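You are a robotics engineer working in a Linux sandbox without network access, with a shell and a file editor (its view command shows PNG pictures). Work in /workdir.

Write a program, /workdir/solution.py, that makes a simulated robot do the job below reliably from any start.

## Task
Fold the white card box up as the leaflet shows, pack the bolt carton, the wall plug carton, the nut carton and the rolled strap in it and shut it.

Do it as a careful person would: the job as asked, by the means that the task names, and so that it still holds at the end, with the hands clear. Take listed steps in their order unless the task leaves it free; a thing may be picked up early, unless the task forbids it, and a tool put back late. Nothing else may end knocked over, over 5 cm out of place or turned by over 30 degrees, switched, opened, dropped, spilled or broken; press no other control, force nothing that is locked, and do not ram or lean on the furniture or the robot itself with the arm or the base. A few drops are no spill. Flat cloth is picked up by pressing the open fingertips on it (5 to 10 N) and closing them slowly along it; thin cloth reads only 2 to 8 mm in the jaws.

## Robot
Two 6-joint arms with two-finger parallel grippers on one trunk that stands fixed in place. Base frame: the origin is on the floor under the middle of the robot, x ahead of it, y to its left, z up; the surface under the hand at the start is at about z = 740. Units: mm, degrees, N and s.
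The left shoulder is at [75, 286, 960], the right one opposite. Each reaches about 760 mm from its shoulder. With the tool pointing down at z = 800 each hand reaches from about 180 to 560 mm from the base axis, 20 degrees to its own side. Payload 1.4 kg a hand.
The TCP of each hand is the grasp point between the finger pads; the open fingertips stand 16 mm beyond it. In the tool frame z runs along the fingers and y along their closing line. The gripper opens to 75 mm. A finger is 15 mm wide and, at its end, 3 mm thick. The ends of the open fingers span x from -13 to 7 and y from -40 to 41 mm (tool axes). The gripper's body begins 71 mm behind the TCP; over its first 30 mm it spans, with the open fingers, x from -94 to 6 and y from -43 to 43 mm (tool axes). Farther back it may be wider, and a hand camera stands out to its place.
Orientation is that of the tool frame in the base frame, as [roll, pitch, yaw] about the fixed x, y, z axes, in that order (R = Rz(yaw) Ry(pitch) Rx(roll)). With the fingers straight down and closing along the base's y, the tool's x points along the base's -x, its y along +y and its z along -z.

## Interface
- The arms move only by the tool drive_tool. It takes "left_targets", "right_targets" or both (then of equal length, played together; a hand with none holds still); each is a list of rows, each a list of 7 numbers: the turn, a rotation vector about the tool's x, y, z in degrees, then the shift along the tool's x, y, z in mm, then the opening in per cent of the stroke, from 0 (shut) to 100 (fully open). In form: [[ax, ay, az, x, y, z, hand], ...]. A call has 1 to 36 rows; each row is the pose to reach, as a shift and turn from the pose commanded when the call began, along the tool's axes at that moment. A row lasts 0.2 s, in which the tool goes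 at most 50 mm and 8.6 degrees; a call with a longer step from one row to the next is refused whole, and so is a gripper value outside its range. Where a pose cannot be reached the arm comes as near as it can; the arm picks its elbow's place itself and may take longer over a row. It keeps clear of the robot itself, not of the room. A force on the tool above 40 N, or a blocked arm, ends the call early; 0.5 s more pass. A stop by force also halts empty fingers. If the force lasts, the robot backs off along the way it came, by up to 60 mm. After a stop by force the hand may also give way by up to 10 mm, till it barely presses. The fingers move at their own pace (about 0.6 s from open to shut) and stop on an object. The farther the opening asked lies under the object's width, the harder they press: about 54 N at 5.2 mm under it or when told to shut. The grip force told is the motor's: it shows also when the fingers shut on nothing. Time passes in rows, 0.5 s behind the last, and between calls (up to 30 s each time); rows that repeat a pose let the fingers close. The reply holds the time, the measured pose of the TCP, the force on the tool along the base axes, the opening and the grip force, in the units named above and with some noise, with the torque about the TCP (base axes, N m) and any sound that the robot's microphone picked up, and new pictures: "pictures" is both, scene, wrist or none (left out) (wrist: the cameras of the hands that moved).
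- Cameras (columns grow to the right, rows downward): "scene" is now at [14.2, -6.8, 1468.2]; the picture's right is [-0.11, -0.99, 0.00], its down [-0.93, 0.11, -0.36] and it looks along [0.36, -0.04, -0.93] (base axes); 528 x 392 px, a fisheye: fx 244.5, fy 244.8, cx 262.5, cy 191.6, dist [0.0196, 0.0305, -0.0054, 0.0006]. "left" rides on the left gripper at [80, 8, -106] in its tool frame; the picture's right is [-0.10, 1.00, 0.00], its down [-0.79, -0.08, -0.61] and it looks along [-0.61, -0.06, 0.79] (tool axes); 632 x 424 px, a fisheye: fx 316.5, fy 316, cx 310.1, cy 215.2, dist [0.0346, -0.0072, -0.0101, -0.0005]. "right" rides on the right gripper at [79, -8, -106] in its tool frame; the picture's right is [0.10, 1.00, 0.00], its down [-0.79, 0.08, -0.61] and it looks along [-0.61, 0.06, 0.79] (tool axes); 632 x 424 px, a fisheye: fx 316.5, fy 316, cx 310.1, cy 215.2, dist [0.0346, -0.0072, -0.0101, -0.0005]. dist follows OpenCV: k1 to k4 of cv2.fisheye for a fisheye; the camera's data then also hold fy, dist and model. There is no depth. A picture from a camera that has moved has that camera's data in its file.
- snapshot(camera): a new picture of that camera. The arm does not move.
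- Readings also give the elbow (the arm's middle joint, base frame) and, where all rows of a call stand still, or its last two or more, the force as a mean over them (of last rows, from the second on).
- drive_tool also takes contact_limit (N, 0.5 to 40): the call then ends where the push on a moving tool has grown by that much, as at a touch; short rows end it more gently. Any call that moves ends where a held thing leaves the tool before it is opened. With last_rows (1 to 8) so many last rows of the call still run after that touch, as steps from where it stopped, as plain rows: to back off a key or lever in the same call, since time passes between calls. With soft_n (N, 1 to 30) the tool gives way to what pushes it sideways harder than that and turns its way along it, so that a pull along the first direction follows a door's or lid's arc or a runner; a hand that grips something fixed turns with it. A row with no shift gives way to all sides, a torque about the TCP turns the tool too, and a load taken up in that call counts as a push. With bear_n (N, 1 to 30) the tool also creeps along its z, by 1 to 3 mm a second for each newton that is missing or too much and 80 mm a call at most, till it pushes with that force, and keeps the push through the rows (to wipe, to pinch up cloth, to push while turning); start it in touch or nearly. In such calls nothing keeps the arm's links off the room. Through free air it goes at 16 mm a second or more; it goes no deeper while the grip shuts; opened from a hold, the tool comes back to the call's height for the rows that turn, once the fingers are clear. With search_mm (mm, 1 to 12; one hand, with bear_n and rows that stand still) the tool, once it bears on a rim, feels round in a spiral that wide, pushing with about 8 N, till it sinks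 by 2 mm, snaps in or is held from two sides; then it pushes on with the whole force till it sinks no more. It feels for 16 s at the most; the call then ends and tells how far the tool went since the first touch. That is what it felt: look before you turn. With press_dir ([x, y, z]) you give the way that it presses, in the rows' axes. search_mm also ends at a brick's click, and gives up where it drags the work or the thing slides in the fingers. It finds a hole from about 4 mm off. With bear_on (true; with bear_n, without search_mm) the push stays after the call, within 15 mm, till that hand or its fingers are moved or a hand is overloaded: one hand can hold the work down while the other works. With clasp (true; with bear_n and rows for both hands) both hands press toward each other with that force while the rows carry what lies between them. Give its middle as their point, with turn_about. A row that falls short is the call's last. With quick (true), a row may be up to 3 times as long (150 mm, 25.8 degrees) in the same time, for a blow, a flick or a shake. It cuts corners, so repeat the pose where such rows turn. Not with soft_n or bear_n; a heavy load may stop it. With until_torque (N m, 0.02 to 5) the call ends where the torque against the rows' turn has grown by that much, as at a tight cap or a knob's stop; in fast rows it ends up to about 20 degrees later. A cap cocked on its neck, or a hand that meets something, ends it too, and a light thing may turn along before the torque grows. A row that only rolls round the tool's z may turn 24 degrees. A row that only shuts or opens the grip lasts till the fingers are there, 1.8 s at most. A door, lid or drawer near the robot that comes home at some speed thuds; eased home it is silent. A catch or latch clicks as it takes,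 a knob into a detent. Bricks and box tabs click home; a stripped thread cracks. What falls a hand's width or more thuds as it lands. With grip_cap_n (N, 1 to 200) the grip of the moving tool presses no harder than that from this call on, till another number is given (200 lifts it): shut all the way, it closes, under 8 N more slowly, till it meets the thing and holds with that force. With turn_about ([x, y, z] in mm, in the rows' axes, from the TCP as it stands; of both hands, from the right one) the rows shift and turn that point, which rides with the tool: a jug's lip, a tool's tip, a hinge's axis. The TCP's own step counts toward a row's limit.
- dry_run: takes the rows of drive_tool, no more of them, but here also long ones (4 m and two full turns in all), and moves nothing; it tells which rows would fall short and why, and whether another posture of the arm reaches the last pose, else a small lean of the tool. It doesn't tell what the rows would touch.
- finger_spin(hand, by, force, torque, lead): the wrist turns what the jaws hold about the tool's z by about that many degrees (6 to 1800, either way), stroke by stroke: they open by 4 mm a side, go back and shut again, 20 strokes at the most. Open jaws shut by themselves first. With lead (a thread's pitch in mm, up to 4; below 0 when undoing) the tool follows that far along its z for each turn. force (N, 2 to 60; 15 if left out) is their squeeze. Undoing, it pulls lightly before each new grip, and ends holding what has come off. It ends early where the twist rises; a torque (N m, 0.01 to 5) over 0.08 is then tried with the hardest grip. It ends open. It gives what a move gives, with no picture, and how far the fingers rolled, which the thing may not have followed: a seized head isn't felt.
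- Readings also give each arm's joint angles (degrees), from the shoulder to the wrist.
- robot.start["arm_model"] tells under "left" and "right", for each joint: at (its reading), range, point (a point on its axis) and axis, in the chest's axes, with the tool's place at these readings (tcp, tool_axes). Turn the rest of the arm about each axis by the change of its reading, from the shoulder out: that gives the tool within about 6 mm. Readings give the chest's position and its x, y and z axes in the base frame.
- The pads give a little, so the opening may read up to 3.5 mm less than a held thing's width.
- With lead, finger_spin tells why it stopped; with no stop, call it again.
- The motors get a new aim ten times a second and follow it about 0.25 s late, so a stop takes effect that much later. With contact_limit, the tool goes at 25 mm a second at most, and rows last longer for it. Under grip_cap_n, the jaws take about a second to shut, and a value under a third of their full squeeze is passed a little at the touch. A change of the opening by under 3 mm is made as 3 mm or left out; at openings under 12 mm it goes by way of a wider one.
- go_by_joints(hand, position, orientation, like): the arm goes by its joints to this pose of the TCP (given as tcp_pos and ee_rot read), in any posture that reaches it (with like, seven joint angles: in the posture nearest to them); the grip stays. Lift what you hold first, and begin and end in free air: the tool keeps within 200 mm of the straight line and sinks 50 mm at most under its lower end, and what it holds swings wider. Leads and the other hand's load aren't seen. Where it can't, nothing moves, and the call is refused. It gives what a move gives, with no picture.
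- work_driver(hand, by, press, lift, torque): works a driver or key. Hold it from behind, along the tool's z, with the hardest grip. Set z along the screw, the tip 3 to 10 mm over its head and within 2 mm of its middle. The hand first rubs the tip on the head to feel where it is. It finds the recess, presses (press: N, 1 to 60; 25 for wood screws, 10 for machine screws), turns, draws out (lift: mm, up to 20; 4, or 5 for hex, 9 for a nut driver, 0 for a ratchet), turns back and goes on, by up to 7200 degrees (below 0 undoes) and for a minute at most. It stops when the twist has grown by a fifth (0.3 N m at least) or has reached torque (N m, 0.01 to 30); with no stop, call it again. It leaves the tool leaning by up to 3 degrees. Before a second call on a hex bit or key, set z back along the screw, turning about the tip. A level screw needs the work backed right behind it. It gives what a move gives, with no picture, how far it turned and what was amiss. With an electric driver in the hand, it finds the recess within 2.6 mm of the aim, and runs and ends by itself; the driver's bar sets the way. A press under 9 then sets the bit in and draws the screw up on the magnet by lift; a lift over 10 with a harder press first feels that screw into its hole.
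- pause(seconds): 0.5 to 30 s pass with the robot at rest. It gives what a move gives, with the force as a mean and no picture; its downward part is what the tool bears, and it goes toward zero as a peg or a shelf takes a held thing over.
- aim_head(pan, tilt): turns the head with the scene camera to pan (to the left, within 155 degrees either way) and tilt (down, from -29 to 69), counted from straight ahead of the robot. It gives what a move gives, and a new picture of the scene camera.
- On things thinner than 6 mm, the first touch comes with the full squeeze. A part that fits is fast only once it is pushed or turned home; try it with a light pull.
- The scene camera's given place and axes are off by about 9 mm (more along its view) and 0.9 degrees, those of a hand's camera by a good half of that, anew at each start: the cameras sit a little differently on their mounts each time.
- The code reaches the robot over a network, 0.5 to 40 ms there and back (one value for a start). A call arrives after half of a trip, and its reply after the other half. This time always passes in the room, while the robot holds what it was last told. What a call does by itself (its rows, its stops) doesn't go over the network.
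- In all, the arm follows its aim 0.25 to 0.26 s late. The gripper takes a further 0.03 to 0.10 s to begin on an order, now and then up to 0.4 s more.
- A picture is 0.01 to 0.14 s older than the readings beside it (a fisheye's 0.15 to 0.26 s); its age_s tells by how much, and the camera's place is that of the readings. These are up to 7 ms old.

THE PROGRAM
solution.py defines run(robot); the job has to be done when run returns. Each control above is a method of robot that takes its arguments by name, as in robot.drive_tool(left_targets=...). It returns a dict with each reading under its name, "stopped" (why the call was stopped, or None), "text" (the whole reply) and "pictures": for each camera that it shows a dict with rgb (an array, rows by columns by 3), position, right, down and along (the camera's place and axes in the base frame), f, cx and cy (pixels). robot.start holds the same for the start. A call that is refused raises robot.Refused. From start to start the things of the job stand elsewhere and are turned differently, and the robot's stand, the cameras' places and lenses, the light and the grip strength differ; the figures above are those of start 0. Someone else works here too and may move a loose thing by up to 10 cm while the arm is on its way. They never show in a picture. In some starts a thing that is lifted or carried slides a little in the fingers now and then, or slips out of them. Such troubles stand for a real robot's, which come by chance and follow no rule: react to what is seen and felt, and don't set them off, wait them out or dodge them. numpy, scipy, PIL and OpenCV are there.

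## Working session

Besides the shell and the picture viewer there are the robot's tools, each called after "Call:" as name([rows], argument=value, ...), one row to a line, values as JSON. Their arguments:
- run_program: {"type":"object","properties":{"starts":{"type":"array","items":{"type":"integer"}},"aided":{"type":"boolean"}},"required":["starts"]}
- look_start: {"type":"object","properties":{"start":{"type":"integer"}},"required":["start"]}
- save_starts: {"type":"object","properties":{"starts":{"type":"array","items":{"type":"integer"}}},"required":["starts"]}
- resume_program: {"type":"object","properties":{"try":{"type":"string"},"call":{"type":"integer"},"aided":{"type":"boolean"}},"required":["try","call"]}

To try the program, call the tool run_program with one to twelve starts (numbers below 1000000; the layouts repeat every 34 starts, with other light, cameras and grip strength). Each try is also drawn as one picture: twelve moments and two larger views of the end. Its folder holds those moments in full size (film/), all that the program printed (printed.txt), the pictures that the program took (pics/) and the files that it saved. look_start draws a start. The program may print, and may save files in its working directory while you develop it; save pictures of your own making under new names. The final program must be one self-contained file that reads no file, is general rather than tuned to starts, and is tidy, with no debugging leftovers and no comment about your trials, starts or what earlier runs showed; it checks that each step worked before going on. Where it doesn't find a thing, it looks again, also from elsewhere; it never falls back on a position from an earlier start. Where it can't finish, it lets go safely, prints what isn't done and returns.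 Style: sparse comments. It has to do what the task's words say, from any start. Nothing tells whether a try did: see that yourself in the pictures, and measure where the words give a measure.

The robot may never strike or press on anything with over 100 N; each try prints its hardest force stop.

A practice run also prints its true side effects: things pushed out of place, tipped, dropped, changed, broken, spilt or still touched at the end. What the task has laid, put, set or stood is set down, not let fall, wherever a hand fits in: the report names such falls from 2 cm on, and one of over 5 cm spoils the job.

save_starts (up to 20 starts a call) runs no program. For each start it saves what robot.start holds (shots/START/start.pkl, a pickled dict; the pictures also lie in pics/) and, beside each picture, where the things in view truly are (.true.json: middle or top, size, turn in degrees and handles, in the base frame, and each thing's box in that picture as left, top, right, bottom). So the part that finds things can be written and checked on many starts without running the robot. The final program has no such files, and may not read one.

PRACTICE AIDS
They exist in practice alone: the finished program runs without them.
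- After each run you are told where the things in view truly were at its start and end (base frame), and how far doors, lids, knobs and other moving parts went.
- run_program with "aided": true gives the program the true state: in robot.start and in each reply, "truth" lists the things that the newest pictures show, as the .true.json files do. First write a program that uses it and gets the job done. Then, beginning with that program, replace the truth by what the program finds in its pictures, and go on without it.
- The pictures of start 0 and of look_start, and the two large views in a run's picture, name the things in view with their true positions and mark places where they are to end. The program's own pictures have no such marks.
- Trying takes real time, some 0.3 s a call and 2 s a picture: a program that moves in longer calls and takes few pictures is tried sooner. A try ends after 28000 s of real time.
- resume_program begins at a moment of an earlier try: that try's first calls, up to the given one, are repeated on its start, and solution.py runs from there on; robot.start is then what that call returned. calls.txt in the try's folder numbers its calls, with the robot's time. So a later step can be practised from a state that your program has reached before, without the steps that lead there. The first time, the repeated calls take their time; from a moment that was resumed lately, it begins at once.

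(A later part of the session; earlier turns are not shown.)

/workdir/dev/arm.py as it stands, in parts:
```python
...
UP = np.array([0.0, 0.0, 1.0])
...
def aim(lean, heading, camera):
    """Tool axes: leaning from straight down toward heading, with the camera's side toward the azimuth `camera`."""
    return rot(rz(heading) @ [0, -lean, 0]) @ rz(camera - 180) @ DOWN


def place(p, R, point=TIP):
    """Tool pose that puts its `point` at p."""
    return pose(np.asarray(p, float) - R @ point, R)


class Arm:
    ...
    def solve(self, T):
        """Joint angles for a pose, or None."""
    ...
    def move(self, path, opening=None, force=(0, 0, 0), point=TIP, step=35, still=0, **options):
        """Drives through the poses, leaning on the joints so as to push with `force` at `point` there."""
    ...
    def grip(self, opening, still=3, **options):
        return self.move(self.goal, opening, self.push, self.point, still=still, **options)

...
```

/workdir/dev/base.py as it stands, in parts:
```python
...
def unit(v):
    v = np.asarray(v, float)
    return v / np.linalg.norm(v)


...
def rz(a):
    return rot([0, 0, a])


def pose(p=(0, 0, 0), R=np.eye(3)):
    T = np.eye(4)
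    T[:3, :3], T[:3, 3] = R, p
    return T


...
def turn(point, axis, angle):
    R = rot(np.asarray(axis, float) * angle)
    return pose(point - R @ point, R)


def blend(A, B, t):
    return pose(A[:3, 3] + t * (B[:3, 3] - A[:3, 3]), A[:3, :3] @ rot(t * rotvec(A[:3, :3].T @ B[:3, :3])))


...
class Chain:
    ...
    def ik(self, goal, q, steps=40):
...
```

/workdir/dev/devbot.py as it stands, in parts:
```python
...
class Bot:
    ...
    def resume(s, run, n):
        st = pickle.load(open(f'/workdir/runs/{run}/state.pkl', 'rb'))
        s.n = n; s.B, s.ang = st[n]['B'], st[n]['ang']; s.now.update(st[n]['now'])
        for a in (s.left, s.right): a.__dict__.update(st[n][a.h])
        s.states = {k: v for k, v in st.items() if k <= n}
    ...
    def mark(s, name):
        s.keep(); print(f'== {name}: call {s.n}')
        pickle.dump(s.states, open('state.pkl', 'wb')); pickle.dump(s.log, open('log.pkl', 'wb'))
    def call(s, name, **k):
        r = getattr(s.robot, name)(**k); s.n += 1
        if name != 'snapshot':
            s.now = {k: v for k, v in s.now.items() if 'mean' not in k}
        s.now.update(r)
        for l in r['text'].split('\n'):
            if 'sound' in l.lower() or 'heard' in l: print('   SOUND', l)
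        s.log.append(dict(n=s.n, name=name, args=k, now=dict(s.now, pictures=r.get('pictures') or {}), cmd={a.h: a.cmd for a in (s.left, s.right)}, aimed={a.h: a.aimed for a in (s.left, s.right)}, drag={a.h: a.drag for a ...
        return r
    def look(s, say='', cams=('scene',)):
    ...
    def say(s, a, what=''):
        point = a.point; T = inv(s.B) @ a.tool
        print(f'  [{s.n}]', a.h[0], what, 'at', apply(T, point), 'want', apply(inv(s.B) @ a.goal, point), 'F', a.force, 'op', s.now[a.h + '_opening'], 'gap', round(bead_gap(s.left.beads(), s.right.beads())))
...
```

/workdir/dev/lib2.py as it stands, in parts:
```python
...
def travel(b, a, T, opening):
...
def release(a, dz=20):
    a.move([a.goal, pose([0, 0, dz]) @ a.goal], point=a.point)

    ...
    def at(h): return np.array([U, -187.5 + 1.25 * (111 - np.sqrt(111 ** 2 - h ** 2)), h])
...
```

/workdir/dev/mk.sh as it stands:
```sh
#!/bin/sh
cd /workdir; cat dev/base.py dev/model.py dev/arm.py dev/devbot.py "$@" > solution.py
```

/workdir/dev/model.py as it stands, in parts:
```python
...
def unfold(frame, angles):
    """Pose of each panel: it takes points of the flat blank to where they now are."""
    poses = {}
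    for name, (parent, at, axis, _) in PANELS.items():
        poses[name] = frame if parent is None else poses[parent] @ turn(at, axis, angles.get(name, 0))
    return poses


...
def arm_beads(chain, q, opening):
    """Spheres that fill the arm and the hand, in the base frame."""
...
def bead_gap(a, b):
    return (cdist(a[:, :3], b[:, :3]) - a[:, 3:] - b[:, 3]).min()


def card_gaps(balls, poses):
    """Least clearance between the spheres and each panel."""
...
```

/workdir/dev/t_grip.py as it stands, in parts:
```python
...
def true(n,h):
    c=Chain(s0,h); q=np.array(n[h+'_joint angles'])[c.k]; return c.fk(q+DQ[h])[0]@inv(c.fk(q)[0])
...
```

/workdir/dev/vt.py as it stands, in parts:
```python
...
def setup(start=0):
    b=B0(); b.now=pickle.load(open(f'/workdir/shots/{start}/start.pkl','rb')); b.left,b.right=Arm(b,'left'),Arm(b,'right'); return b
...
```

View /workdir/pics/m.png

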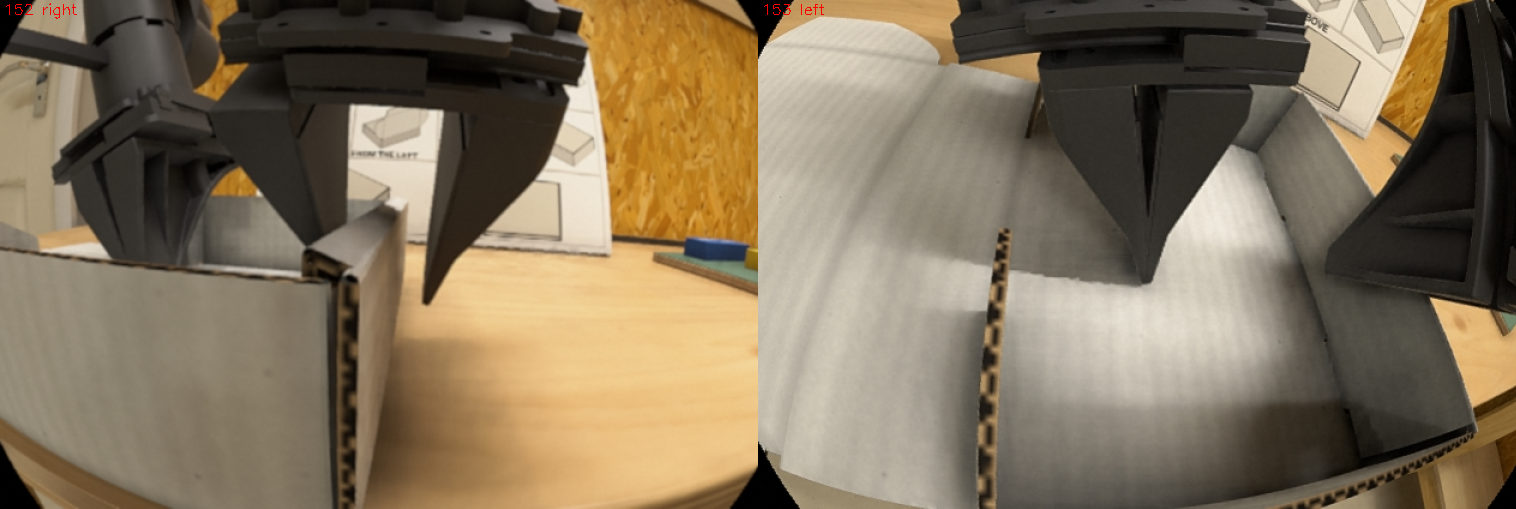

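```bash
cd /workdir && python3 - <<'E'
s=open('dev/devbot.py').read()
s=s.replace("""        for l in r['text'].split('\\n'):
            if 'sound' in l.lower() or 'heard' in l: print('   SOUND', l)
""","""        for l in r['text'].split('\\n'):
            if l and not l.startswith(('left', 'right', 'chest', 'head', 'clock', 'stopped', 'picture', 'scene')): print('   TEXT', l[:100])
""")
open('dev/devbot.py','w').write(s)
E
cat > dev/exp20.py <<'E'
def run(robot):
    b = Bot(robot); L, Rt = b.left, b.right
    b.resume('043_start0', 153)
    Rt.move(pose([0, 0, -8]) @ Rt.goal, still=2)
    for g in (7, 4, 8, 12, 30):
        Rt.grip(g); b.say(Rt, b.now['right_grasp_force']); b.look('', ('right',)); print([b.ang[k] for k in ('wall', 'top', 'inner')])
    b.look('', ('left',))
    b.mark('rolled')
E
dev/mk.sh dev/lib2.py dev/lib3.py dev/exp20.py
```

```text
(no output)
```

Call:
resume_program(try="043_start0", call=153, aided=true)

```text
start 0: the program ran to its end; ended at 276 s after 12 calls; force stops 0; side effects: fittings box is still touched; picture: runs/044_start0/film.png
truly, at the start (base frame, mm): white card box middle [452.0, 74.0, 741.0], turned -4.0 degrees; bolt carton middle [624.0, -226.0, 763.0], turned -79.0 degrees; white card box inside top [453.0, 76.0, 743.0], turned -4.0 degrees; wall plug carton middle [557.0, -260.0, 763.0], turned -79.0 degrees; nut carton middle [476.0, -225.0, 763.0], turned -79.0 degrees; rolled strap middle [431.0, -311.0, 763.0], turned -79.0 degrees; white card box left side middle [325.0, 84.0, 741.0], turned to 0.0 degrees (shut 90.0, open 0.0); white card box left front ear middle [318.0, -19.0, 741.0], turned to -0.0 degrees (shut 90.0, open 0.0); white card box left back ear middle [332.0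, 186.0, 741.0], turned to 0.0 degrees (shut 90.0, open 0.0); wax tin middle [420.0, -415.0, 761.0], turned -90.0 degrees; white card box inner wall middle [441.0, -88.0, 741.0], turned to -0.0 degrees (shut 90.0, open 0.0); fittings board middle [522.0, -247.0, 746.0], turned -79.0 degrees; white card box wall top middle [443.0, -58.0, 741.0], turned to -0.0 degrees (shut 90.0, open 0.0); white card box front wall middle [445.0, -29.0, 741.0], turned to -0.0 degrees (shut 90.0, open 0.0); wax pad middle [380.0, -488.0, 750.0], turned -90.0 degrees; white card box back wall middle [460.0, 178.0, 741.0], turned to -0.0 degrees (shut 90.0, open 0.0)
truly, at the end (base frame, mm): white card box middle [398.0, 246.0, 741.0], turned -1.0 degrees; bolt carton middle [624.0, -226.0, 763.0], turned -79.0 degrees; white card box inside top [398.0, 248.0, 743.0], turned -1.0 degrees; wall plug carton middle [557.0, -260.0, 763.0], turned -79.0 degrees; nut carton middle [476.0, -225.0, 763.0], turned -79.0 degrees; rolled strap middle [431.0, -311.0, 763.0], turned -79.0 degrees; white card box front wall middle [397.0, 169.0, 768.0], turned to 89.7 degrees (shut 90.0, open 0.0); white card box inner wall middle [397.0, 176.0, 770.0], turned to 104.0 degrees (shut 90.0, open 0.0); white card box wall top middle [397.0, 173.0, 795.0], turned to 75.0 degrees (shut 90.0, open 0.0); white card box left front ear middle [324.0, 174.0, 769.0], turned to 89.6 degrees (shut 90.0, open 0.0); white card box left back ear middle [327.0, 322.0, 769.0], turned to 88.0 degrees (shut 90.0, open 0.0); white card box back wall middle [400.0, 349.0, 741.0], turned to 0.2 degrees (shut 90.0, open 0.0); white card box left side middle [296.0, 248.0, 768.0], turned to 88.5 degrees (shut 90.0, open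 0.0); white card box right back ear middle [472.0, 319.0, 769.0], turned to 88.1 degrees (shut 90.0, open 0.0); white card box right side middle [501.0, 244.0, 768.0], turned to 88.5 degrees (shut 90.0, open 0.0); white card box lid middle [402.0, 447.0, 742.0], turned to -0.1 degrees (shut 90.0, open 0.0)
truly, parts that move: white card box left side turns from 90 (shut) to 0 (open) degrees: 0 at the start, 0 to 89 on the way, 88.5 at the end; white card box left front ear turns from 90 (shut) to 0 (open) degrees: -0 at the start, -0 to 89.9 on the way, 89.6 at the end; white card box left back ear turns from 90 (shut) to 0 (open) degrees: 0 at the start, 0 to 88 on the way, 88 at the end; white card box inner wall turns from 90 (shut) to 0 (open) degrees: -0 at the start, -0 to 109.2 on the way, 104 at the end; white card box wall top turns from 90 (shut) to 0 (open) degrees: -0 at the start, -0 to 85.2 on the way, 75 at the end; white card box front wall turns from 90 (shut) to 0 (open) degrees: -0 at the start, -0 to 89.9 on the way, 89.7 at the end; white card box back wall turns from 90 (shut) to 0 (open) degrees: -0 at the start, -0 to 0.2 on the way, 0.2 at the end; white card box right back ear turns from 90 (shut) to 0 (open) degrees: 88.1 at the start, 88.1 to 88.1 on the way, 88.1 at the end
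  [155] r 28.0 at [ -9.5 -73.3  13.5] want [ -8.  -70.9  17.9] F [-1.9 -4.3  0.2] op 8.8 gap 57
   TEXT taken
  [156] look  398 246 741 -1 0 top=71
[89.9, 71.0, 109.1]
  [157] r 28.3 at [ -9.5 -73.3  13.5] want [ -8.  -70.9  17.9] F [-1.5 -3.   0.9] op 8.8 gap 57
   TEXT taken
  [158] look  398 246 741 -1 0 
[89.9, 71.0, 109.1]
  [159] r 28.5 at [ -9.7 -73.2  14. ] want [ -8.  -70.9  17.9] F [-1.3  0.7  1. ] op 8.8 gap 57
   TEXT taken
  [160] look  398 246 741 -1 0 
[89.9, 71.1, 109.1]
  [161] r 0.1 at [ -9.9 -73.   14.1] want [ -8.  -70.9  17.9] F [ 0.1 -0.4  0.3] op 11.8 gap 57
   TEXT taken
  [162] look  398 246 741 -1 0 inner=105 top=74
[89.7, 74.0, 105.0]
  [163] r 0.1 at [-10.2 -73.2  13.7] want [ -8.  -70.9  17.9] F [ 1.  -0.2  0.2] op 29.8 gap 57
   TEXT taken
  [164] look  398 246 741 -1 0 
[89.7, 75.0, 104.0]
   TEXT taken
  [165] look  398 246 741 -1 0 
== rolled: call 165
```

```bash
cd /workdir && sed -i "s/'picture', 'scene'))/'picture', 'scene', 'taken'))/" dev/devbot.py && cat > dev/exp20.py <<'E'
def run(robot):
    b = Bot(robot); L, Rt = b.left, b.right
    b.resume('044_start0', 165)
    Rt.move([Rt.goal @ pose([0, 0, -70]), b.at([-40, -250, 100], aim(10, 90, 180))])
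    release(L); R = aim(0, 0, 90)
    travel(b, L, b.at([0, -73, 75], R), 75); b.look('', ('left',))
    for f in (2, 8, 14, 22):
        L.move([b.at([0, -73, 57], R)] * 2, force=-UP * f, step=8, still=3); b.say(L); b.look('', ('left',)); print([b.ang[k] for k in ('wall', 'top', 'inner')])
    release(L); b.call('pause', seconds=3); b.look('', ('left',)); print([b.ang[k] for k in ('wall', 'top', 'inner')])
    b.mark('rolled')
E
dev/mk.sh dev/lib2.py dev/lib3.py dev/exp20.py; python3 dev/fake.py; python3 - <<'E'
import pickle
L=pickle.load(open('/workdir/runs/044_start0/log.pkl','rb'))
print(set(k for l in L for k in l['now']))
print(L[1]['now']['text'])
E
```

```text
   LOW elbow, gap, limit left [101.   14.7  39.3] [ 27.   30.3 101.   48.7  90.  -64. ]
   LOW elbow, gap, limit left [101.5  17.   40.5] [ 27.   32.2 102.6  45.2  90.  -64. ]
[89.7, 75.0, 104.0]
[89.7, 75.0, 104.0]
[89.7, 75.0, 104.0]
[89.7, 75.0, 104.0]
   LOW elbow, gap, limit left [100.8  14.   38.9] [ 27.   30.1 100.8  49.1  90.  -64. ]
[89.7, 75.0, 104.0]
== rolled: call 174
{'stopped', 'right_elbow', 'left_elbow', 'left_wrist_torque', 'right_wrist_torque', 'right_opening', 'text', 'clock', 'right_grasp_force', 'left_opening', 'right_joint angles', 'left_ee_rot', 'right_ee_rot', "left joints allow a turn about the tool's z of", "right joints allow a turn about the tool's z of", 'pictures', 'right_mean force', 'chest axes', 'left_mean force', 'chest position', 'right_tcp_pos', 'truth', 'left_wrist_force', 'left_joint angles', 'left_tcp_pos', 'head pan, tilt', 'arm_model', 'left_grasp_force', 'taken', 'right_wrist_force'}
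clock: 270.0
left_tcp_pos: [382.7, 275.7, 754.2]
left_ee_rot: [-157.3, -0.5, -179.5]
left_wrist_force: [1.3, 2.6, 24.6]
left_mean force: [1.38, 2.22, 24.75]
left_wrist_torque: [-0.06, -0.11, 0.03]
left_opening: 0.0
left_grasp_force: 37.7
left_joint angles: [-6.3, 41.2, 0.0, 107.2, 34.5, 67.4, -6.2]
left_elbow: [252.9, 321.1, 1158.9]
right_tcp_pos: [377.5, 172.7, 766.3]
right_ee_rot: [176.8, 40.4, 176.9]
right_wrist_force: [-1.9, -4.3, 0.2]
right_mean force: [-1.83, -3.43, 0.64]
right_wrist_torque: [-0.2, -0.09, -0.15]
right_opening: 8.8
right_grasp_force: 28.0
right_joint angles: [62.5, 65.0, 0.0, 57.7, 34.6, 124.5, 57.3]
right_elbow: [180.1, -70.0, 1070.9]
right joints allow a turn about the tool's z of: [60.0, -180.0]
chest position: [-0.2, -0.1, 959.9]
chest axes: [[1.0, 0.0, 0.0003], [0.0, 1.0, 0.0002], [-0.0003, -0.0002, 1.0]]
head pan, tilt: [-6.5, 68.8]
```

```bash
cd /workdir && sed -i "s/b.at(\[-40, -250, 100\]/b.at([-40, -400, 130]/" dev/exp20.py && dev/mk.sh dev/lib2.py dev/lib3.py dev/exp20.py; python3 dev/fake.py | grep -v '^\['
```

```text
== rolled: call 174
```

Call:
resume_program(try="044_start0", call=165, aided=true)

```text
start 0: the program ran to its end; ended at 297 s after 15 calls; force stops 0; side effects: none; picture: runs/045_start0/film.png
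truly, at the start (base frame, mm): white card box middle [452.0, 74.0, 741.0], turned -4.0 degrees; bolt carton middle [624.0, -226.0, 763.0], turned -79.0 degrees; white card box inside top [453.0, 76.0, 743.0], turned -4.0 degrees; wall plug carton middle [557.0, -260.0, 763.0], turned -79.0 degrees; nut carton middle [476.0, -225.0, 763.0], turned -79.0 degrees; rolled strap middle [431.0, -311.0, 763.0], turned -79.0 degrees; white card box left side middle [325.0, 84.0, 741.0], turned to 0.0 degrees (shut 90.0, open 0.0); white card box left front ear middle [318.0, -19.0, 741.0], turned to -0.0 degrees (shut 90.0, open 0.0); white card box left back ear middle [332.0, 186.0, 741.0], turned to 0.0 degrees (shut 90.0, open 0.0); wax tin middle [420.0, -415.0, 761.0], turned -90.0 degrees; white card box inner wall middle [441.0, -88.0, 741.0], turned to -0.0 degrees (shut 90.0, open 0.0); fittings board middle [522.0, -247.0, 746.0], turned -79.0 degrees; white card box wall top middle [443.0, -58.0, 741.0], turned to -0.0 degrees (shut 90.0, open 0.0); white card box front wall middle [445.0, -29.0, 741.0], turned to -0.0 degrees (shut 90.0, open 0.0); wax pad middle [380.0, -488.0, 750.0], turned -90.0 degrees; white card box back wall middle [460.0, 178.0, 741.0], turned to -0.0 degrees (shut 90.0, open 0.0)
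truly, at the end (base frame, mm): white card box middle [399.0, 247.0, 741.0], turned -1.0 degrees; bolt carton middle [624.0, -226.0, 763.0], turned -79.0 degrees; white card box inside top [399.0, 248.0, 743.0], turned -1.0 degrees; wall plug carton middle [557.0, -260.0, 763.0], turned -79.0 degrees; nut carton middle [476.0, -225.0, 763.0], turned -79.0 degrees; rolled strap middle [431.0, -311.0, 763.0], turned -79.0 degrees; white card box wall top middle [397.0, 173.0, 795.0], turned to 89.1 degrees (shut 90.0, open 0.0); white card box inner wall middle [397.0, 177.0, 769.0], turned to 90.2 degrees (shut 90.0, open 0.0); white card box front wall middle [397.0, 170.0, 768.0], turned to 89.5 degrees (shut 90.0, open 0.0); white card box right side middle [500.0, 245.0, 768.0], turned to 89.2 degrees (shut 90.0, open 0.0); white card box left side middle [297.0, 248.0, 768.0], turned to 89.2 degrees (shut 90.0, open 0.0); white card box right back ear middle [472.0, 320.0, 768.0], turned to 88.0 degrees (shut 90.0, open 0.0); white card box left back ear middle [327.0, 322.0, 768.0], turned to 87.9 degrees (shut 90.0, open 0.0); white card box back wall middle [400.0, 350.0, 742.0], turned to 0.1 degrees (shut 90.0, open 0.0); fittings board middle [522.0, -247.0, 746.0], turned -79.0 degrees; white card box lid middle [402.0, 448.0, 742.0], turned to -0.1 degrees (shut 90.0, open 0.0)
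truly, parts that move: white card box left side turns from 90 (shut) to 0 (open) degrees: 0 at the start, 0 to 89.2 on the way, 89.2 at the end; white card box left front ear turns from 90 (shut) to 0 (open) degrees: -0 at the start, -0 to 90.7 on the way, 89.6 at the end; white card box left back ear turns from 90 (shut) to 0 (open) degrees: 0 at the start, 0 to 88 on the way, 87.9 at the end; white card box inner wall turns from 90 (shut) to 0 (open) degrees: -0 at the start, -0 to 109.2 on the way, 90.2 at the end; white card box wall top turns from 90 (shut) to 0 (open) degrees: -0 at the start, -0 to 89.1 on the way, 89.1 at the end; white card box front wall turns from 90 (shut) to 0 (open) degrees: -0 at the start, -0 to 90.5 on the way, 89.5 at the end; white card box back wall turns from 90 (shut) to 0 (open) degrees: -0 at the start, -0 to 0.2 on the way, 0.1 at the end; white card box right back ear turns from 90 (shut) to 0 (open) degrees: 88.1 at the start, 88 to 88.1 on the way, 88 at the end
  [169] look  398 246 741 -1 0 
   TEXT heard: click, click
  [170] l  at [ -3.8 -71.8  56.2] want [  0. -73.  57.] F [-1.5 -0.4  5.1] op 74.8 gap 188
  [171] look  398 246 741 -1 0 top=80 inner=99
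[89.6, 80.4, 98.7]
  [172] l  at [ -3.4 -71.   56.3] want [  0. -73.  57.] F [-4.1 -1.  12.2] op 74.8 gap 187
  [173] look  398 246 741 -1 0 
[89.8, 80.5, 98.7]
  [174] l  at [ -3.4 -69.6  55.9] want [  0. -73.  57.] F [-3.1 -1.9 19. ] op 74.6 gap 187
  [175] look  398 246 741 -1 0 top=86 inner=94
[90.5, 85.5, 93.7]
  [176] l  at [ -3.9 -68.6  54.8] want [  0. -73.  57.] F [-3.6 -2.5 26.2] op 74.4 gap 187
  [177] look  398 246 741 -1 0 top=89 inner=90
[90.5, 89.1, 90.1]
  [180] look  399 247 741 -1 0 
[89.5, 89.1, 90.2]
== rolled: call 180
```

```bash
cd /workdir && cat dev/t_lay.py | head -30; python3 - <<'E'
import pickle,json,glob,numpy as np
np.set_printoptions(suppress=True,linewidth=200,precision=0)
for n in range(34):
    th={}
    for f in glob.glob(f'shots/{n}/pics/*.true.json'):
        d=json.load(open(f)); d=d if isinstance(d,list) else d.get('things',d)
        for t in d: th[t['name']]=t
    g=lambda k:(th[k]['centre'][:2]+[th[k].get('yaw')]) if k in th else None
    print(n,'box',g('white card box'),'leaf',g('fittings box leaflet'),'board',g('fittings board'),'tin',g('wax tin'))
print(th.keys()); print(th.get('fittings box leaflet'))
s=pickle.load(open('shots/0/start.pkl','rb')); print(s['arm_model']['left']['range'])
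E
```

```text
import json,glob,numpy as np,pickle
out={}
for n in range(34):
    th={}
    for f in glob.glob(f'shots/{n}/pics/*.true.json'):
        for t in json.load(open(f))['things']: th[t['name']]=t
    out[n]=th
    b=th.get('white card box')
    if b is None:
        print(n,'no box',list(th)); continue
    bd=th.get('fittings board'); w=th.get('wax tin')
    c=np.array(b['centre'][:2]); a=np.radians(b['yaw']); R=np.array([[np.cos(a),-np.sin(a)],[np.sin(a),np.cos(a)]])
    s=''
    if bd:
        a2=np.radians(bd['yaw']); R2=np.array([[np.cos(a2),-np.sin(a2)],[np.sin(a2),np.cos(a2)]])
        cs=np.array([[sx*95,sy*140] for sx in(-1,1) for sy in(-1,1)])@R2.T+bd['centre'][:2]
        cb=(cs-c)@R; k=np.argsort(-cb[:,1])[:2]
        s=f"board {bd['centre'][:2]} {bd['yaw']:.0f} corners(box) {cb[k].round().astype(int).tolist()}"
    print(n,c.astype(int),int(b['yaw']),'edge',w and int(w['centre'][0]-110),'dL',int(np.hypot(c[0]-60,c[1]-300)),'dR',int(np.hypot(c[0]-60,c[1]+300)),s)
pickle.dump(out,open('dev/layouts.pkl','wb'))
0 box [452.0, 74.0, -4.0] leaf None board [522.0, -247.0, -79.0] tin [420.0, -415.0, -90.0]
1 box [439.0, 238.0, 1.0] leaf None board [524.0, -89.0, -106.0] tin [420.0, -265.0, -90.0]
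2 box [378.0, 232.0, 1.0] leaf None board None tin None
3 box [450.0, 240.0, 4.0] leaf None board [552.0, -86.0, 107.0] tin [370.0, -265.0, -90.0]
4 box [415.0, 117.0, 2.0] leaf None board [451.0, -235.0, -107.0] tin [370.0, -415.0, -90.0]
5 box [474.0, 98.0, 15.0] leaf None board None tin [420.0, -365.0, -90.0]
6 box [445.0, 88.0, -9.0] leaf None board [525.0, -218.0, -100.0] tin [420.0, -415.0, -90.0]
7 box [402.0, 169.0, -14.0] leaf None board [431.0, -146.0, -93.0] tin None
8 box [430.0, 139.0, 2.0] leaf None board None tin [420.0, -315.0, -90.0]
9 box [438.0, 267.0, 6.0] leaf None board None tin [370.0, -265.0, -90.0]
10 box [343.0, 126.0, 8.0] leaf None board [397.0, -167.0, -82.0] tin [320.0, -365.0, -90.0]
11 box [474.0, 171.0, 0.0] leaf None board [497.0, -173.0, -74.0] tin [420.0, -365.0, -90.0]
12 box [428.0, 228.0, 10.0] leaf None board None tin [370.0, -265.0, -90.0]
13 box [405.0, 223.0, 1.0] leaf None board None tin [370.0, -315.0, -90.0]
14 box [433.0, 188.0, -3.0] leaf None board [490.0, -138.0, 90.0] tin [370.0, -315.0, -90.0]
15 box [404.0, 123.0, -14.0] leaf None board None tin [370.0, -365.0, -90.0]
16 box [516.0, -6.0, 20.0] leaf None board [594.0, -288.0, -77.0] tin [470.0, -465.0, -90.0]
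17 box [378.0, 173.0, 0.0] leaf None board [454.0, -201.0, -97.0] tin [370.0, -365.0, -90.0]
18 box [462.0, 156.0, 19.0] leaf None board None tin [420.0, -365.0, -90.0]
19 box [483.0, 52.0, -6.0] leaf None board None tin [420.0, -415.0, -90.0]
20 box [447.0, 211.0, -4.0] leaf None board None tin None
21 box [335.0, 207.0, -1.0] leaf None board None tin [320.0, -315.0, -90.0]
22 box [442.0, 207.0, -7.0] leaf None board None tin [370.0, -315.0, -90.0]
23 box [379.0, 165.0, -2.0] leaf None board None tin None
24 box [392.0, 106.0, 4.0] leaf None board None tin [320.0, -415.0, -90.0]
25 box [475.0, 208.0, 3.0] leaf None board None tin [420.0, -315.0, -90.0]
26 box [474.0, 213.0, 7.0] leaf None board [516.0, -79.0, -76.0] tin [420.0, -265.0, -90.0]
27 box [509.0, 89.0, 15.0] leaf None board None tin [470.0, -415.0, -90.0]
28 box [488.0, 113.0, 12.0] leaf None board None tin None
29 box [470.0, 57.0, 13.0] leaf None board [509.0, -281.0, -89.0] tin [420.0, -465.0, -90.0]
30 box [336.0, 129.0, 0.0] leaf None board [384.0, -187.0, -98.0] tin [320.0, -365.0, -90.0]
31 box [496.0, 131.0, -3.0] leaf None board [473.0, -172.0, 76.0] tin [420.0, -365.0, -90.0]
32 box [397.0, 108.0, 3.0] leaf None board [505.0, -248.0, 90.0] tin [320.0, -415.0, -90.0]
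33 box [450.0, 274.0, -16.0] leaf None board None tin [420.0, -265.0, -90.0]
dict_keys(['white card box', 'bolt carton', 'white card box inside', 'wall plug carton', 'nut carton', 'rolled strap', 'white card box wall top', 'white card box inner wall', 'white card box front wall', 'white card box left front ear', 'wax pad', 'wax tin lid', 'white card box left side', 'white card box right front ear', 'wax tin', 'white card box right side'])
None
[[-148.0, 173.0], [-88.0, 118.0], [0.0, 0.0], [2.0, 175.0], [-88.0, 88.0], [2.0, 178.0], [-118.0, 118.0]]
```

```bash
cd /workdir && cat > dev/t_w.py <<'E'
import sys; sys.path.insert(0,'/workdir/dev')
from vt import *
b=setup(); L=b.left; Rt=b.right
base=dict(wall=90,top=90,inner=90,**{'near side':89,'far side':89},**{f'{e} {w} ear':88 for e in('near','far') for w in('front','back')})
def wing_grip(s,inward,tilt,d=37,sl=105):
    out=np.array([s,0,0.]); z=np.array([0,-1.,0]); z=z*np.cos(np.radians(tilt))-out*np.sin(np.radians(tilt))
    y=np.cross(z,out); y=unit(y)*(-1 if inward else 1); x=np.cross(y,z)
    return place([s*(97+d),129.9+sl,1.5],np.array([x,y,z]).T)
for bx,by,psi in ((400,245,0),(350,245,0),(400,200,0),(400,200,20),(400,200,-20)):
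  B=pose([bx,by,740],rz(psi)); print('box',bx,by,psi)
  for s,name in((-1,'near wing'),(1,'far wing')):
    for inward,tilt in((1,0),(1,-15),(1,15),(0,15),(0,25),(0,40)):
      line=''
      for e in (50,75):
        G=wing_grip(s,inward,tilt,37 if inward else 31); line+='  |'
        for a in range(0,161,10):
            P=unfold(B,dict(base,back=e,**{name:a})); q=L.solve(P[name]@G)
            if q is None: line+='.'; continue
            m=min((q-L.chain.lo).min(),(L.chain.hi-q).min()); balls=arm_beads(L.chain,q,3); g=card_gaps(balls,P); g.pop(name)
            c=min(g.values()); line+='o' if m<2 or q[2]<33 else '#' if c>0 else 'c' if c>-6 else 'C'
      print('  ',name,'in ' if inward else 'out',f'{tilt:4d}',line)
E
python3 dev/t_w.py
```

```text
box 400 245 0
   near wing in     0   |o..........####cC  |........#######cC
   near wing in   -15   |............ocCCC  |.........###ccCCC
   near wing in    15   |#.........#####..  |.......########cC
   near wing out   15   |##cccccccCCCCCCCo  |##cccccccCCCCC...
   near wing out   25   |############ccC..  |############co...
   near wing out   40   |##############...  |############.....
   far wing in     0   |.................  |.......#####.....
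   far wing in   -15   |.................  |###########......
   far wing in    15   |.........#o......  |........####.....
   far wing out   15   |..........CCCCCCC  |.......ccCCCCCCCC
   far wing out   25   |.........###ccCCC  |........####ccCCC
   far wing out   40   |.........######cC  |.........######cC
box 350 245 0
   near wing in     0   |#..........o###cC  |........#######cC
   near wing in   -15   |#............cCCC  |.........###ccCCC
   near wing in    15   |##........#####co  |.......########cC
   near wing out   15   |##cccccccCCCCCCCC  |##cccccccCCCCCo..
   near wing out   25   |############ccCC.  |############cc...
   near wing out   40   |###############..  |############.....
   far wing in     0   |.................  |o###########.....
   far wing in   -15   |####.............  |###########......
   far wing in    15   |........##.......  |......######.....
   far wing out   15   |.......ocCCCCCCCC  |.....occcCCCCCCCC
   far wing out   25   |.......o####ccCCC  |......o#####ccCCC
   far wing out   40   |.......o#######cC  |........#######cC
box 400 200 0
   near wing in     0   |..........#####cC  |.......########cC
   near wing in   -15   |...........occCCC  |........####ccCCC
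   near wing in    15   |.........######co  |.....o#########cC
   near wing out   15   |##cccccccCCCCCCCC  |##cccccccCCCC....
   near wing out   25   |############ccCC.  |############o....
   near wing out   40   |##############...  |###########......
   far wing in     0   |.................  |......######.....
   far wing in   -15   |####o............  |###########o.....
   far wing in    15   |........o##......  |........#####....
   far wing out   15   |........oCCCCCCCC  |......occCCCCCCCC
   far wing out   25   |........####ccCCC  |........####ccCCC
   far wing out   40   |........#######cC  |.........######cC
box 400 200 20
   near wing in     0   |........#######cC  |...############cC
   near wing in   -15   |..........##ccCCC  |.....#######ccCCC
   near wing in    15   |......#########cC  |..#############cC
   near wing out   15   |##cccccccCCCCCC..  |##cccccccC.......
   near wing out   25   |############cco..  |#########........
   near wing out   40   |#############o...  |#######..........
   far wing in     0   |############.....  |##############...
   far wing in   -15   |##########.......  |############c....
   far wing in    15   |.....o#######....  |.......########..
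   far wing out   15   |.....ccccCCCCCCCC  |........cCCCCCCCC
   far wing out   25   |.....#######ccCCC  |........####ccCCC
   far wing out   40   |.......########cC  |.........######cC
box 400 200 -20
   near wing in     0   |o................  |.........######cC
   near wing in   -15   |.................  |..........##ccCCC
   near wing in    15   |#..........#o....  |........#######cC
   near wing out   15   |##cccccccCCCo....  |##cccccccCCCCCCo.
   near wing out   25   |############c....  |############ccC..
   near wing out   40   |#############....  |##############...
   far wing in     0   |.................  |.........o#......
   far wing in   -15   |.................  |.................
   far wing in    15   |.................  |.........##......
   far wing out   15   |.................  |.........CCCCCCCC
   far wing out   25   |............ccCCC  |.........###ccCCC
   far wing out   40   |..........#####cC  |.........######cC
```

```bash
cd /workdir && cat > dev/t_w.py <<'E'
import sys; sys.path.insert(0,'/workdir/dev')
from vt import *
b=setup(); L=b.left; Rt=b.right
base=dict(wall=90,top=90,inner=90,**{'near side':89,'far side':89},**{f'{e} {w} ear':88 for e in('near','far') for w in('front','back')})
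def wing_grip(s,inward,tilt,d=37,sl=105):
    out=np.array([s,0,0.]); z=np.array([0,-1.,0]); z=z*np.cos(np.radians(tilt))-out*np.sin(np.radians(tilt))
    y=np.cross(z,out); y=unit(y)*(-1 if inward else 1); x=np.cross(y,z)
    return place([s*(97+d),129.9+sl,1.5],np.array([x,y,z]).T)
def best(B,s,name,G,e0=50):
    top=-1,0
    for e1 in (50,68,86):
        q=None
        for a in range(0,151,10):
            e=np.interp(a,[0,70],[e0,e1]); T=unfold(B,dict(base,back=e,**{name:a}))[name]@G
            if q is None: q=L.solve(T); miss=0
            else: q,miss=L.chain.ik(T,q,15)
            if q is None or miss>1 or min((q-L.chain.lo).min(),(L.chain.hi-q).min())<4 or q[2]<35: break
            top=max(top,(a,e1))
        if top[0]<0 or top[0]==150: break
    return top
for bx,by in ((350,200),(400,200),(450,200),(350,260),(400,260),(450,260)):
  for psi in (-15,0,15,30,45,60):
    B=pose([bx,by,740],rz(psi)); line=f'{bx} {by} {psi:3d}'
    for s,name in((-1,'near wing'),(1,'far wing')):
        line+=' | '
        for inward,tilt in((1,0),(1,15),(1,30),(0,30),(0,45)):
            a,e=best(B,s,name,wing_grip(s,inward,tilt,37 if inward else 31)); line+=f'{a:4d}/{e:2d}' if a>=0 else '     . '
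    print(line,flush=True)
E
time python3 dev/t_w.py
```

```text
350 200 -15 |    0/86   0/86  10/50 140/68 130/68 |      .      .      .      .      . 
350 200   0 |    0/86   0/86  10/50 150/50 130/50 |      .      .      .      .      . 
350 200  15 |      .    0/86  20/50 140/50 130/50 |  130/86     .      .      .      . 
350 200  30 |    0/86   0/86     .  120/50     .  |  150/86 150/86     .      .      . 
350 200  45 |  150/50 150/50 150/50     .      .  |  150/68 150/68     .      .      . 
350 200  60 |  150/50 150/50 150/50     .      .  |  150/68 150/50 150/50     .      . 
400 200 -15 |      .    0/86   0/86 130/68 120/68 |      .      .      .      .      . 
400 200   0 |      .      .      .  140/50 130/50 |      .      .      .      .      . 
400 200  15 |      .      .      .  130/50 120/50 |      .      .      .      .      . 
400 200  30 |      .      .      .  110/50     .  |  140/86     .      .      .      . 
400 200  45 |      .  150/50 150/50     .      .  |  150/68 150/68     .      .      . 
400 200  60 |  150/50 150/50 150/50     .      .  |  150/50 150/50 150/50     .      . 
450 200 -15 |      .      .      .  120/68 110/68 |      .      .      .      .      . 
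450 200   0 |      .      .      .  130/50 120/50 |      .      .      .      .      . 
450 200  15 |      .      .      .  130/50 120/50 |      .      .      .      .      . 
450 200  30 |      .      .      .  100/50     .  |  130/68     .      .      .      . 
450 200  45 |      .      .      .      .      .  |  150/68 150/50     .      .      . 
450 200  60 |  150/50 150/50 150/50     .      .  |  150/50 150/50 150/50     .      . 
350 260 -15 |      .   10/86  10/86 140/68 130/68 |      .      .      .      .      . 
350 260   0 |    0/86   0/86  10/86 140/68 130/50 |      .      .      .      .      . 
350 260  15 |    0/86   0/86  10/86 150/50 140/50 |      .      .      .      .      . 
350 260  30 |    0/86  10/68   0/86 140/50 130/50 |  140/86     .      .      .      . 
350 260  45 |      .      .  150/50     .      .  |  150/86 150/86     .      .      . 
350 260  60 |  150/50 150/50 150/50     .      .  |  150/68 150/68 150/50     .      . 
400 260 -15 |      .    0/86   0/86 130/68 130/68 |      .      .      .      .      . 
400 260   0 |      .    0/86   0/86 130/68 120/68 |      .      .      .      .      . 
400 260  15 |      .      .    0/86 140/50 130/50 |      .      .      .      .      . 
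400 260  30 |      .      .    0/86 130/50 110/50 |  140/86     .      .      .      . 
400 260  45 |      .      .      .   90/50     .  |  150/86 150/68     .      .      . 
400 260  60 |  150/50 150/50 150/50     .      .  |  150/68 150/50 150/50     .      . 
450 260 -15 |      .    0/86   0/86 120/86 120/68 |      .      .      .      .      . 
450 260   0 |      .      .      .  130/68 120/50 |      .      .      .      .      . 
450 260  15 |      .      .      .  140/50 120/50 |      .      .      .      .      . 
450 260  30 |      .      .      .  120/50     .  |  120/68     .      .      .      . 
450 260  45 |      .      .      .      .      .  |  150/86     .      .      .      . 
450 260  60 |      .  150/50 150/50  10/86     .  |  150/68 150/50     .      .      . 
real	0m12.711s
user	0m12.446s
sys	0m0.091s
```

```bash
cd /workdir && cat > dev/t_w2.py <<'E'
import sys; sys.path.insert(0,'/workdir/dev')
from vt import *
b=setup(); L=b.left; Rt=b.right
base=dict(wall=90,top=90,inner=90,**{'near side':89,'far side':89},**{f'{e} {w} ear':88 for e in('near','far') for w in('front','back')})
def run(a,Ts):
    q=a.solve(Ts[0]); 
    if q is None: return -1,None
    for i,T in enumerate(Ts):
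        q1,miss=a.chain.ik(T,q,15)
        if miss>1 or min((q1-a.chain.lo).min(),(a.chain.hi-q1).min())<4 or q1[2]<35: return i-1,q1
        q=q1
    return i,q
print('tilt')
for bx,by in ((380,245),(420,245),(420,300)):
    B=pose([bx,by,740])
    for tilt in (0,15,30,45):
        G=place([0,-73.3,28],aim(tilt,0,180))
        i,q=run(L,[B@turn(np.array([0,76.6,1.5]),[-1,0,0],t)@G for t in range(0,91,5)]); print(bx,by,tilt,i*5,q)
print('flap')
for bx,by,psi in ((400,230,0),(450,230,0),(400,230,20),(400,230,60)):
    B=pose([bx,by,740],rz(psi)); line=''
    for tilt in (0,20,45,70):
      for sg in (1,-1):
        z=np.array([np.sin(np.radians(tilt)),-np.cos(np.radians(tilt)),0]); y=np.array([0,0,sg*1.]); G=place([0,300,1.5],np.array([np.cross(y,z),y,z]).T)
        i,q=run(L,[unfold(B,dict(base,back=50,flap=t))['flap']@G for t in range(0,131,5)]); line+=f'  {tilt}/{sg}: {i*5}'
    print(bx,by,psi,line)
print('right hold')
for bx,by in ((380,230),(420,230),(450,230),(420,300)):
    for tilt in (25,35,45):
        G=place([-55,-73.3,28],aim(tilt,0,180))
        i,q=run(Rt,[pose([bx,by,740],rz(psi))@G for psi in range(70,-11,-5)]); print(bx,by,tilt,70-i*5,q)
E
time python3 dev/t_w2.py
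```

```text
tilt
380 245 0 60 [-22.1  47.5  83.4  87.9  32.9 -43.8]
380 245 15 70 [-31.   47.5  91.4  87.1  21.1 -51.9]
380 245 30 80 [-38.7  52.6  95.9  88.    9.7 -65.8]
380 245 45 80 [-41.2  28.9 143.3 -40.2   5.3  44.5]
420 245 0 60 [-20.1  55.2  68.3  88.   31.6 -40.8]
420 245 15 70 [-28.1  52.6  80.2  87.4  19.1 -45.7]
420 245 30 80 [-34.9  53.6  89.   85.1   6.5 -50.4]
420 245 45 85 [-38.4  47.1 135.9 -88.    6.6  89.5]
420 300 0 50 [-21.8  52.1  68.5  87.4  40.5 -34.9]
420 300 15 65 [-32.5  54.9  71.8  88.   25.2 -47.4]
420 300 30 75 [-39.6  55.6  80.1  88.   12.6 -52.1]
420 300 45 80 [-43.6  36.2 119.4   0.6   3.9  20.3]
flap
400 230 0   0/1: -5  0/-1: -5  20/1: -5  20/-1: 125  45/1: -5  45/-1: 115  70/1: -5  70/-1: 85
450 230 0   0/1: -5  0/-1: -5  20/1: -5  20/-1: 125  45/1: -5  45/-1: 120  70/1: -5  70/-1: 100
400 230 20   0/1: -5  0/-1: 95  20/1: -5  20/-1: 115  45/1: -5  45/-1: 125  70/1: -5  70/-1: 35
400 230 60   0/1: -5  0/-1: 70  20/1: -5  20/-1: 75  45/1: 90  45/-1: -5  70/1: 110  70/-1: -5
right hold
380 230 25 -10 [ 65.4  67.   45.4  60.9 114.1  74. ]
380 230 35 -10 [ 68.8  64.6  52.3  55.3 124.2  76.4]
380 230 45 -10 [ 72.1  64.2  56.5  51.4 134.5  78.8]
420 230 25 75 None
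420 230 35 -10 [ 64.8  69.3  43.   57.2 123.6  71.6]
420 230 45 -10 [ 67.9  67.1  50.9  50.1 133.7  73.1]
450 230 25 75 None
450 230 35 75 [ 43.   78.3  27.3  42.4  74.9 -22.6]
450 230 45 -10 [ 64.9  70.4  44.5  50.5 133.1  69.1]
420 300 25 75 None
420 300 35 75 None
420 300 45 5 [ 68.5  82.   21.7  55.6 131.1  60.6]
real	0m2.051s
user	0m2.141s
sys	0m0.051s
```

```bash
cd /workdir && cat > dev/lib4.py <<'E'

def tilt_up(b, a, top=75, side=28):
    G = place([0, -73.3, 30], aim(side, 0, 180))
    travel(b, a, b.B @ G @ pose([0, 0, -50]), 32)
    a.move(b.B @ G, still=1); a.grip(5)
    def T(t): return b.B @ turn(np.array([0, 76.6, 1.5]), [-1, 0, 0], t) @ G
    a.move([T(t) for t in np.linspace(0, top, 16)], force=-2 * UP, still=2); b.call('pause', seconds=3); b.look('tilted', (a.h,)) if 0 else None
    a.move([T(t) for t in np.linspace(top, 0, 16)], still=2); a.grip(30)
    a.move(a.goal @ pose([0, 0, -55]), still=1); b.look('back up', ('scene', a.h))

def wall_grip(b, a, U=-55, side=42):
    G = place([U, -73.3, 27], aim(side, 0, 180))
    travel(b, a, b.B @ pose([0, 0, 45]) @ G, 32)
    a.move(b.B @ G, still=1); a.grip(4); b.say(a, 'grip')
    return G

def slide(b, a, G, B1, down=3):
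    a.move([blend(b.B, B1, t) @ G for t in np.linspace(0, 1, 14)], force=-down * UP, still=2); b.B = B1

def wing(b, a, s, top=148, e1=60):
    name = 'near wing' if s < 0 else 'far wing'
    tilt = 10 if s < 0 else 0
    out = np.array([s, 0, 0.]); z = np.array([0, -1., 0]) * np.cos(np.radians(tilt)) - out * np.sin(np.radians(tilt))
    y = -unit(np.cross(z, out)); G = place([s * 134, 235, 1.5], np.array([np.cross(y, z), y, z]).T)
    e0, t0 = b.ang['back'], b.ang.get(name, 0)
    def T(e, t, up=0): return unfold(b.B, {**b.ang, 'back': e, name: t})[name] @ G @ pose([0, 0, -up])
    travel(b, a, T(e0, t0, 40), 36); b.look('before', (a.h,))
    a.move(T(e0, t0), still=1); a.grip(0); b.look('pinched', (a.h,))
    a.move([T(e, t0) for e in np.linspace(e0, e1, 6)] + [T(np.interp(t, [0, 90], [e1, 58]), t) for t in np.linspace(t0, top, 29)], still=2); b.call('pause', seconds=4); b.look('bent', (a.h,)); b.say(a)
    a.move([T(np.interp(t, [88, top], [52, 58]), t) for t in np.linspace(top, 88, 10)]); a.grip(30)
    a.move(T(52, 88, 45), still=1); b.look('rest ' + name, (a.h,))

def flap(b, a, top=112, tilt=25):
    z = np.array([np.sin(np.radians(tilt)), -np.cos(np.radians(tilt)), 0]); y = np.array([0, 0, -1.])
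    G = place([0, 297, 1.5], np.array([np.cross(y, z), y, z]).T)
    def T(t, up=0): return unfold(b.B, {**b.ang, 'flap': t})['flap'] @ G @ pose([0, 0, -up])
    t0 = b.ang.get('flap', 0)
    travel(b, a, T(t0, 40), 36); a.move(T(t0), still=1); a.grip(0)
    a.move([T(t) for t in np.linspace(t0, top, 22)], still=2); b.call('pause', seconds=3)
    a.move([T(t) for t in np.linspace(top, 0.56 * top, 9)]); a.grip(30)
    a.move(T(0.56 * top, 45), still=1); b.look('rest flap', (a.h,))
E
cat > dev/exp21.py <<'E'
FAKE = {'back up': {'back': 42}, 'rest near wing': {'near wing': 86, 'back': 50}, 'rest far wing': {'far wing': 86}, 'rest flap': dict(flap=62)}
def run(robot):
    b = Bot(robot); L, Rt = b.left, b.right
    b.resume('045_start0', 180)
    tilt_up(b, L); b.mark('back')
    travel(b, L, pose([300, 420, 1020], aim(20, -60, 200)), 36)
    G = wall_grip(b, Rt); slide(b, Rt, G, pose([420, 235, 740], rz(60))); b.look('turned', ('scene', 'right')); b.mark('turned')
    wing(b, L, -1, e1=86); b.mark('near')
    wing(b, L, 1); b.mark('far')
    L.move(pose(40 * UP) @ L.goal @ pose([0, 0, -40]))
    slide(b, Rt, G, pose([410, 235, 740], rz(0))); b.look('turned', ('scene', 'right')); b.mark('back again')
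    flap(b, L); b.mark('flap')
E
dev/mk.sh dev/lib2.py dev/lib3.py dev/lib4.py dev/exp21.py; python3 dev/fake.py
```

```text
== back: call 188
== turned: call 193
== near: call 202
== far: call 211
== back again: call 213
   LOW elbow, gap, limit left [79.5 -6.  17.9] [ 10.8  20.1 134.8 -17.  157.7 -36.4]
   LOW elbow, gap, limit left [116.7  -6.   20.3] [-10.5   4.5 116.7  29.  105.4 -19.7]
== flap: call 221
```

```bash
cd /workdir && cat > dev/t_w2.py <<'E'
import sys; sys.path.insert(0,'/workdir/dev')
from vt import *
b=setup(); L=b.left; Rt=b.right
base=dict(wall=90,top=90,inner=90,**{'near side':89,'far side':89,'near wing':86,'far wing':86},**{f'{e} {w} ear':88 for e in('near','far') for w in('front','back')})
def run(a,B,G,e1,other):
    q=None; gap=999; cg=999
    for t in range(0,131,10):
        P=unfold(B,dict(base,back=np.interp(t,[40,120],[50,e1]),flap=t)); T=P['flap']@G
        if q is None: q=a.solve(T); miss=0
        else: q,miss=a.chain.ik(T,q,15)
        if q is None or miss>1 or min((q-a.chain.lo).min(),(a.chain.hi-q).min())<4 or q[2]<35: return t-10,gap,cg
        if t<=120:
            balls=arm_beads(a.chain,q,3); gap=min(gap,bead_gap(balls,other)); g=card_gaps(balls,P); g.pop('flap'); cg=min(cg,min(g.values()))
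    return t,gap,cg
for bx,by,psi in ((400,235,0),(400,235,20),(400,235,40),(400,235,60),(450,235,60),(400,235,70),(450,235,70)):
    B=pose([bx,by,740],rz(psi)); other=arm_beads(Rt.chain,Rt.solve(B@place([-55,-73.3,27],aim(42,0,180))),8)
    for e1 in (50,35):
      line=''
      for tilt in (-45,-20,0,20,45,60,75):
        for sg in (1,-1):
          z=np.array([np.sin(np.radians(tilt)),-np.cos(np.radians(tilt)),0]); y=np.array([0,0,sg*1.]); G=place([-np.clip(tilt,-60,60),299,1.5],np.array([np.cross(y,z),y,z]).T)
          t,gap,cg=run(L,B,G,e1,other)
          if t>=100: line+=f'  {tilt}/{sg}: {t} g{gap:.0f} c{cg:.0f}'
      print(bx,by,psi,e1,line)
E
time python3 dev/t_w2.py
```

```text
400 235 0 50   20/-1: 120 g-29 c18  45/-1: 110 g-33 c13
400 235 0 35   20/-1: 130 g-3 c18  45/-1: 120 g2 c7
400 235 20 50   20/-1: 110 g-12 c20  45/-1: 120 g-59 c7
400 235 20 35   0/-1: 120 g74 c19  20/-1: 130 g23 c18  45/-1: 130 g-9 c7
400 235 40 50   45/-1: 100 g-7 c16
400 235 40 35   0/-1: 100 g110 c24  20/-1: 120 g20 c18  45/-1: 130 g12 c7
400 235 60 50 
400 235 60 35   20/-1: 100 g39 c22  45/1: 120 g63 c-8  60/1: 130 g69 c-7  75/1: 130 g93 c-7
450 235 60 50 
450 235 60 35   45/1: 110 g55 c-8  60/1: 120 g71 c-7  75/1: 130 g73 c-7
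400 235 70 50 
400 235 70 35 
450 235 70 50 
450 235 70 35 
real	0m9.600s
user	0m9.462s
sys	0m0.243s
```

```bash
cd /workdir && python3 - <<'E'
s=open('dev/lib4.py').read()
s=s.replace("def flap(b, a, top=112, tilt=25):","def flap(b, a, top=112, tilt=8):")
s=s.replace("""    def T(t, up=0): return unfold(b.B, {**b.ang, 'flap': t})['flap'] @ G @ pose([0, 0, -up])
    t0 = b.ang.get('flap', 0)
""","""    e0, t0 = b.ang['back'], b.ang.get('flap', 0)
    def T(t, up=0): return unfold(b.B, {**b.ang, 'flap': t, 'back': np.interp(t, [65, 110], [e0, 38])})['flap'] @ G @ pose([0, 0, -up])
""")
open('dev/lib4.py','w').write(s)
E
sed -i 's/pose(\[410, 235, 740\], rz(0))/pose([410, 235, 740], rz(20))/' dev/exp21.py
dev/mk.sh dev/lib2.py dev/lib3.py dev/lib4.py dev/exp21.py; python3 dev/fake.py
```

```text
== back: call 188
== turned: call 193
== near: call 202
== far: call 211
== back again: call 213
== flap: call 221
```

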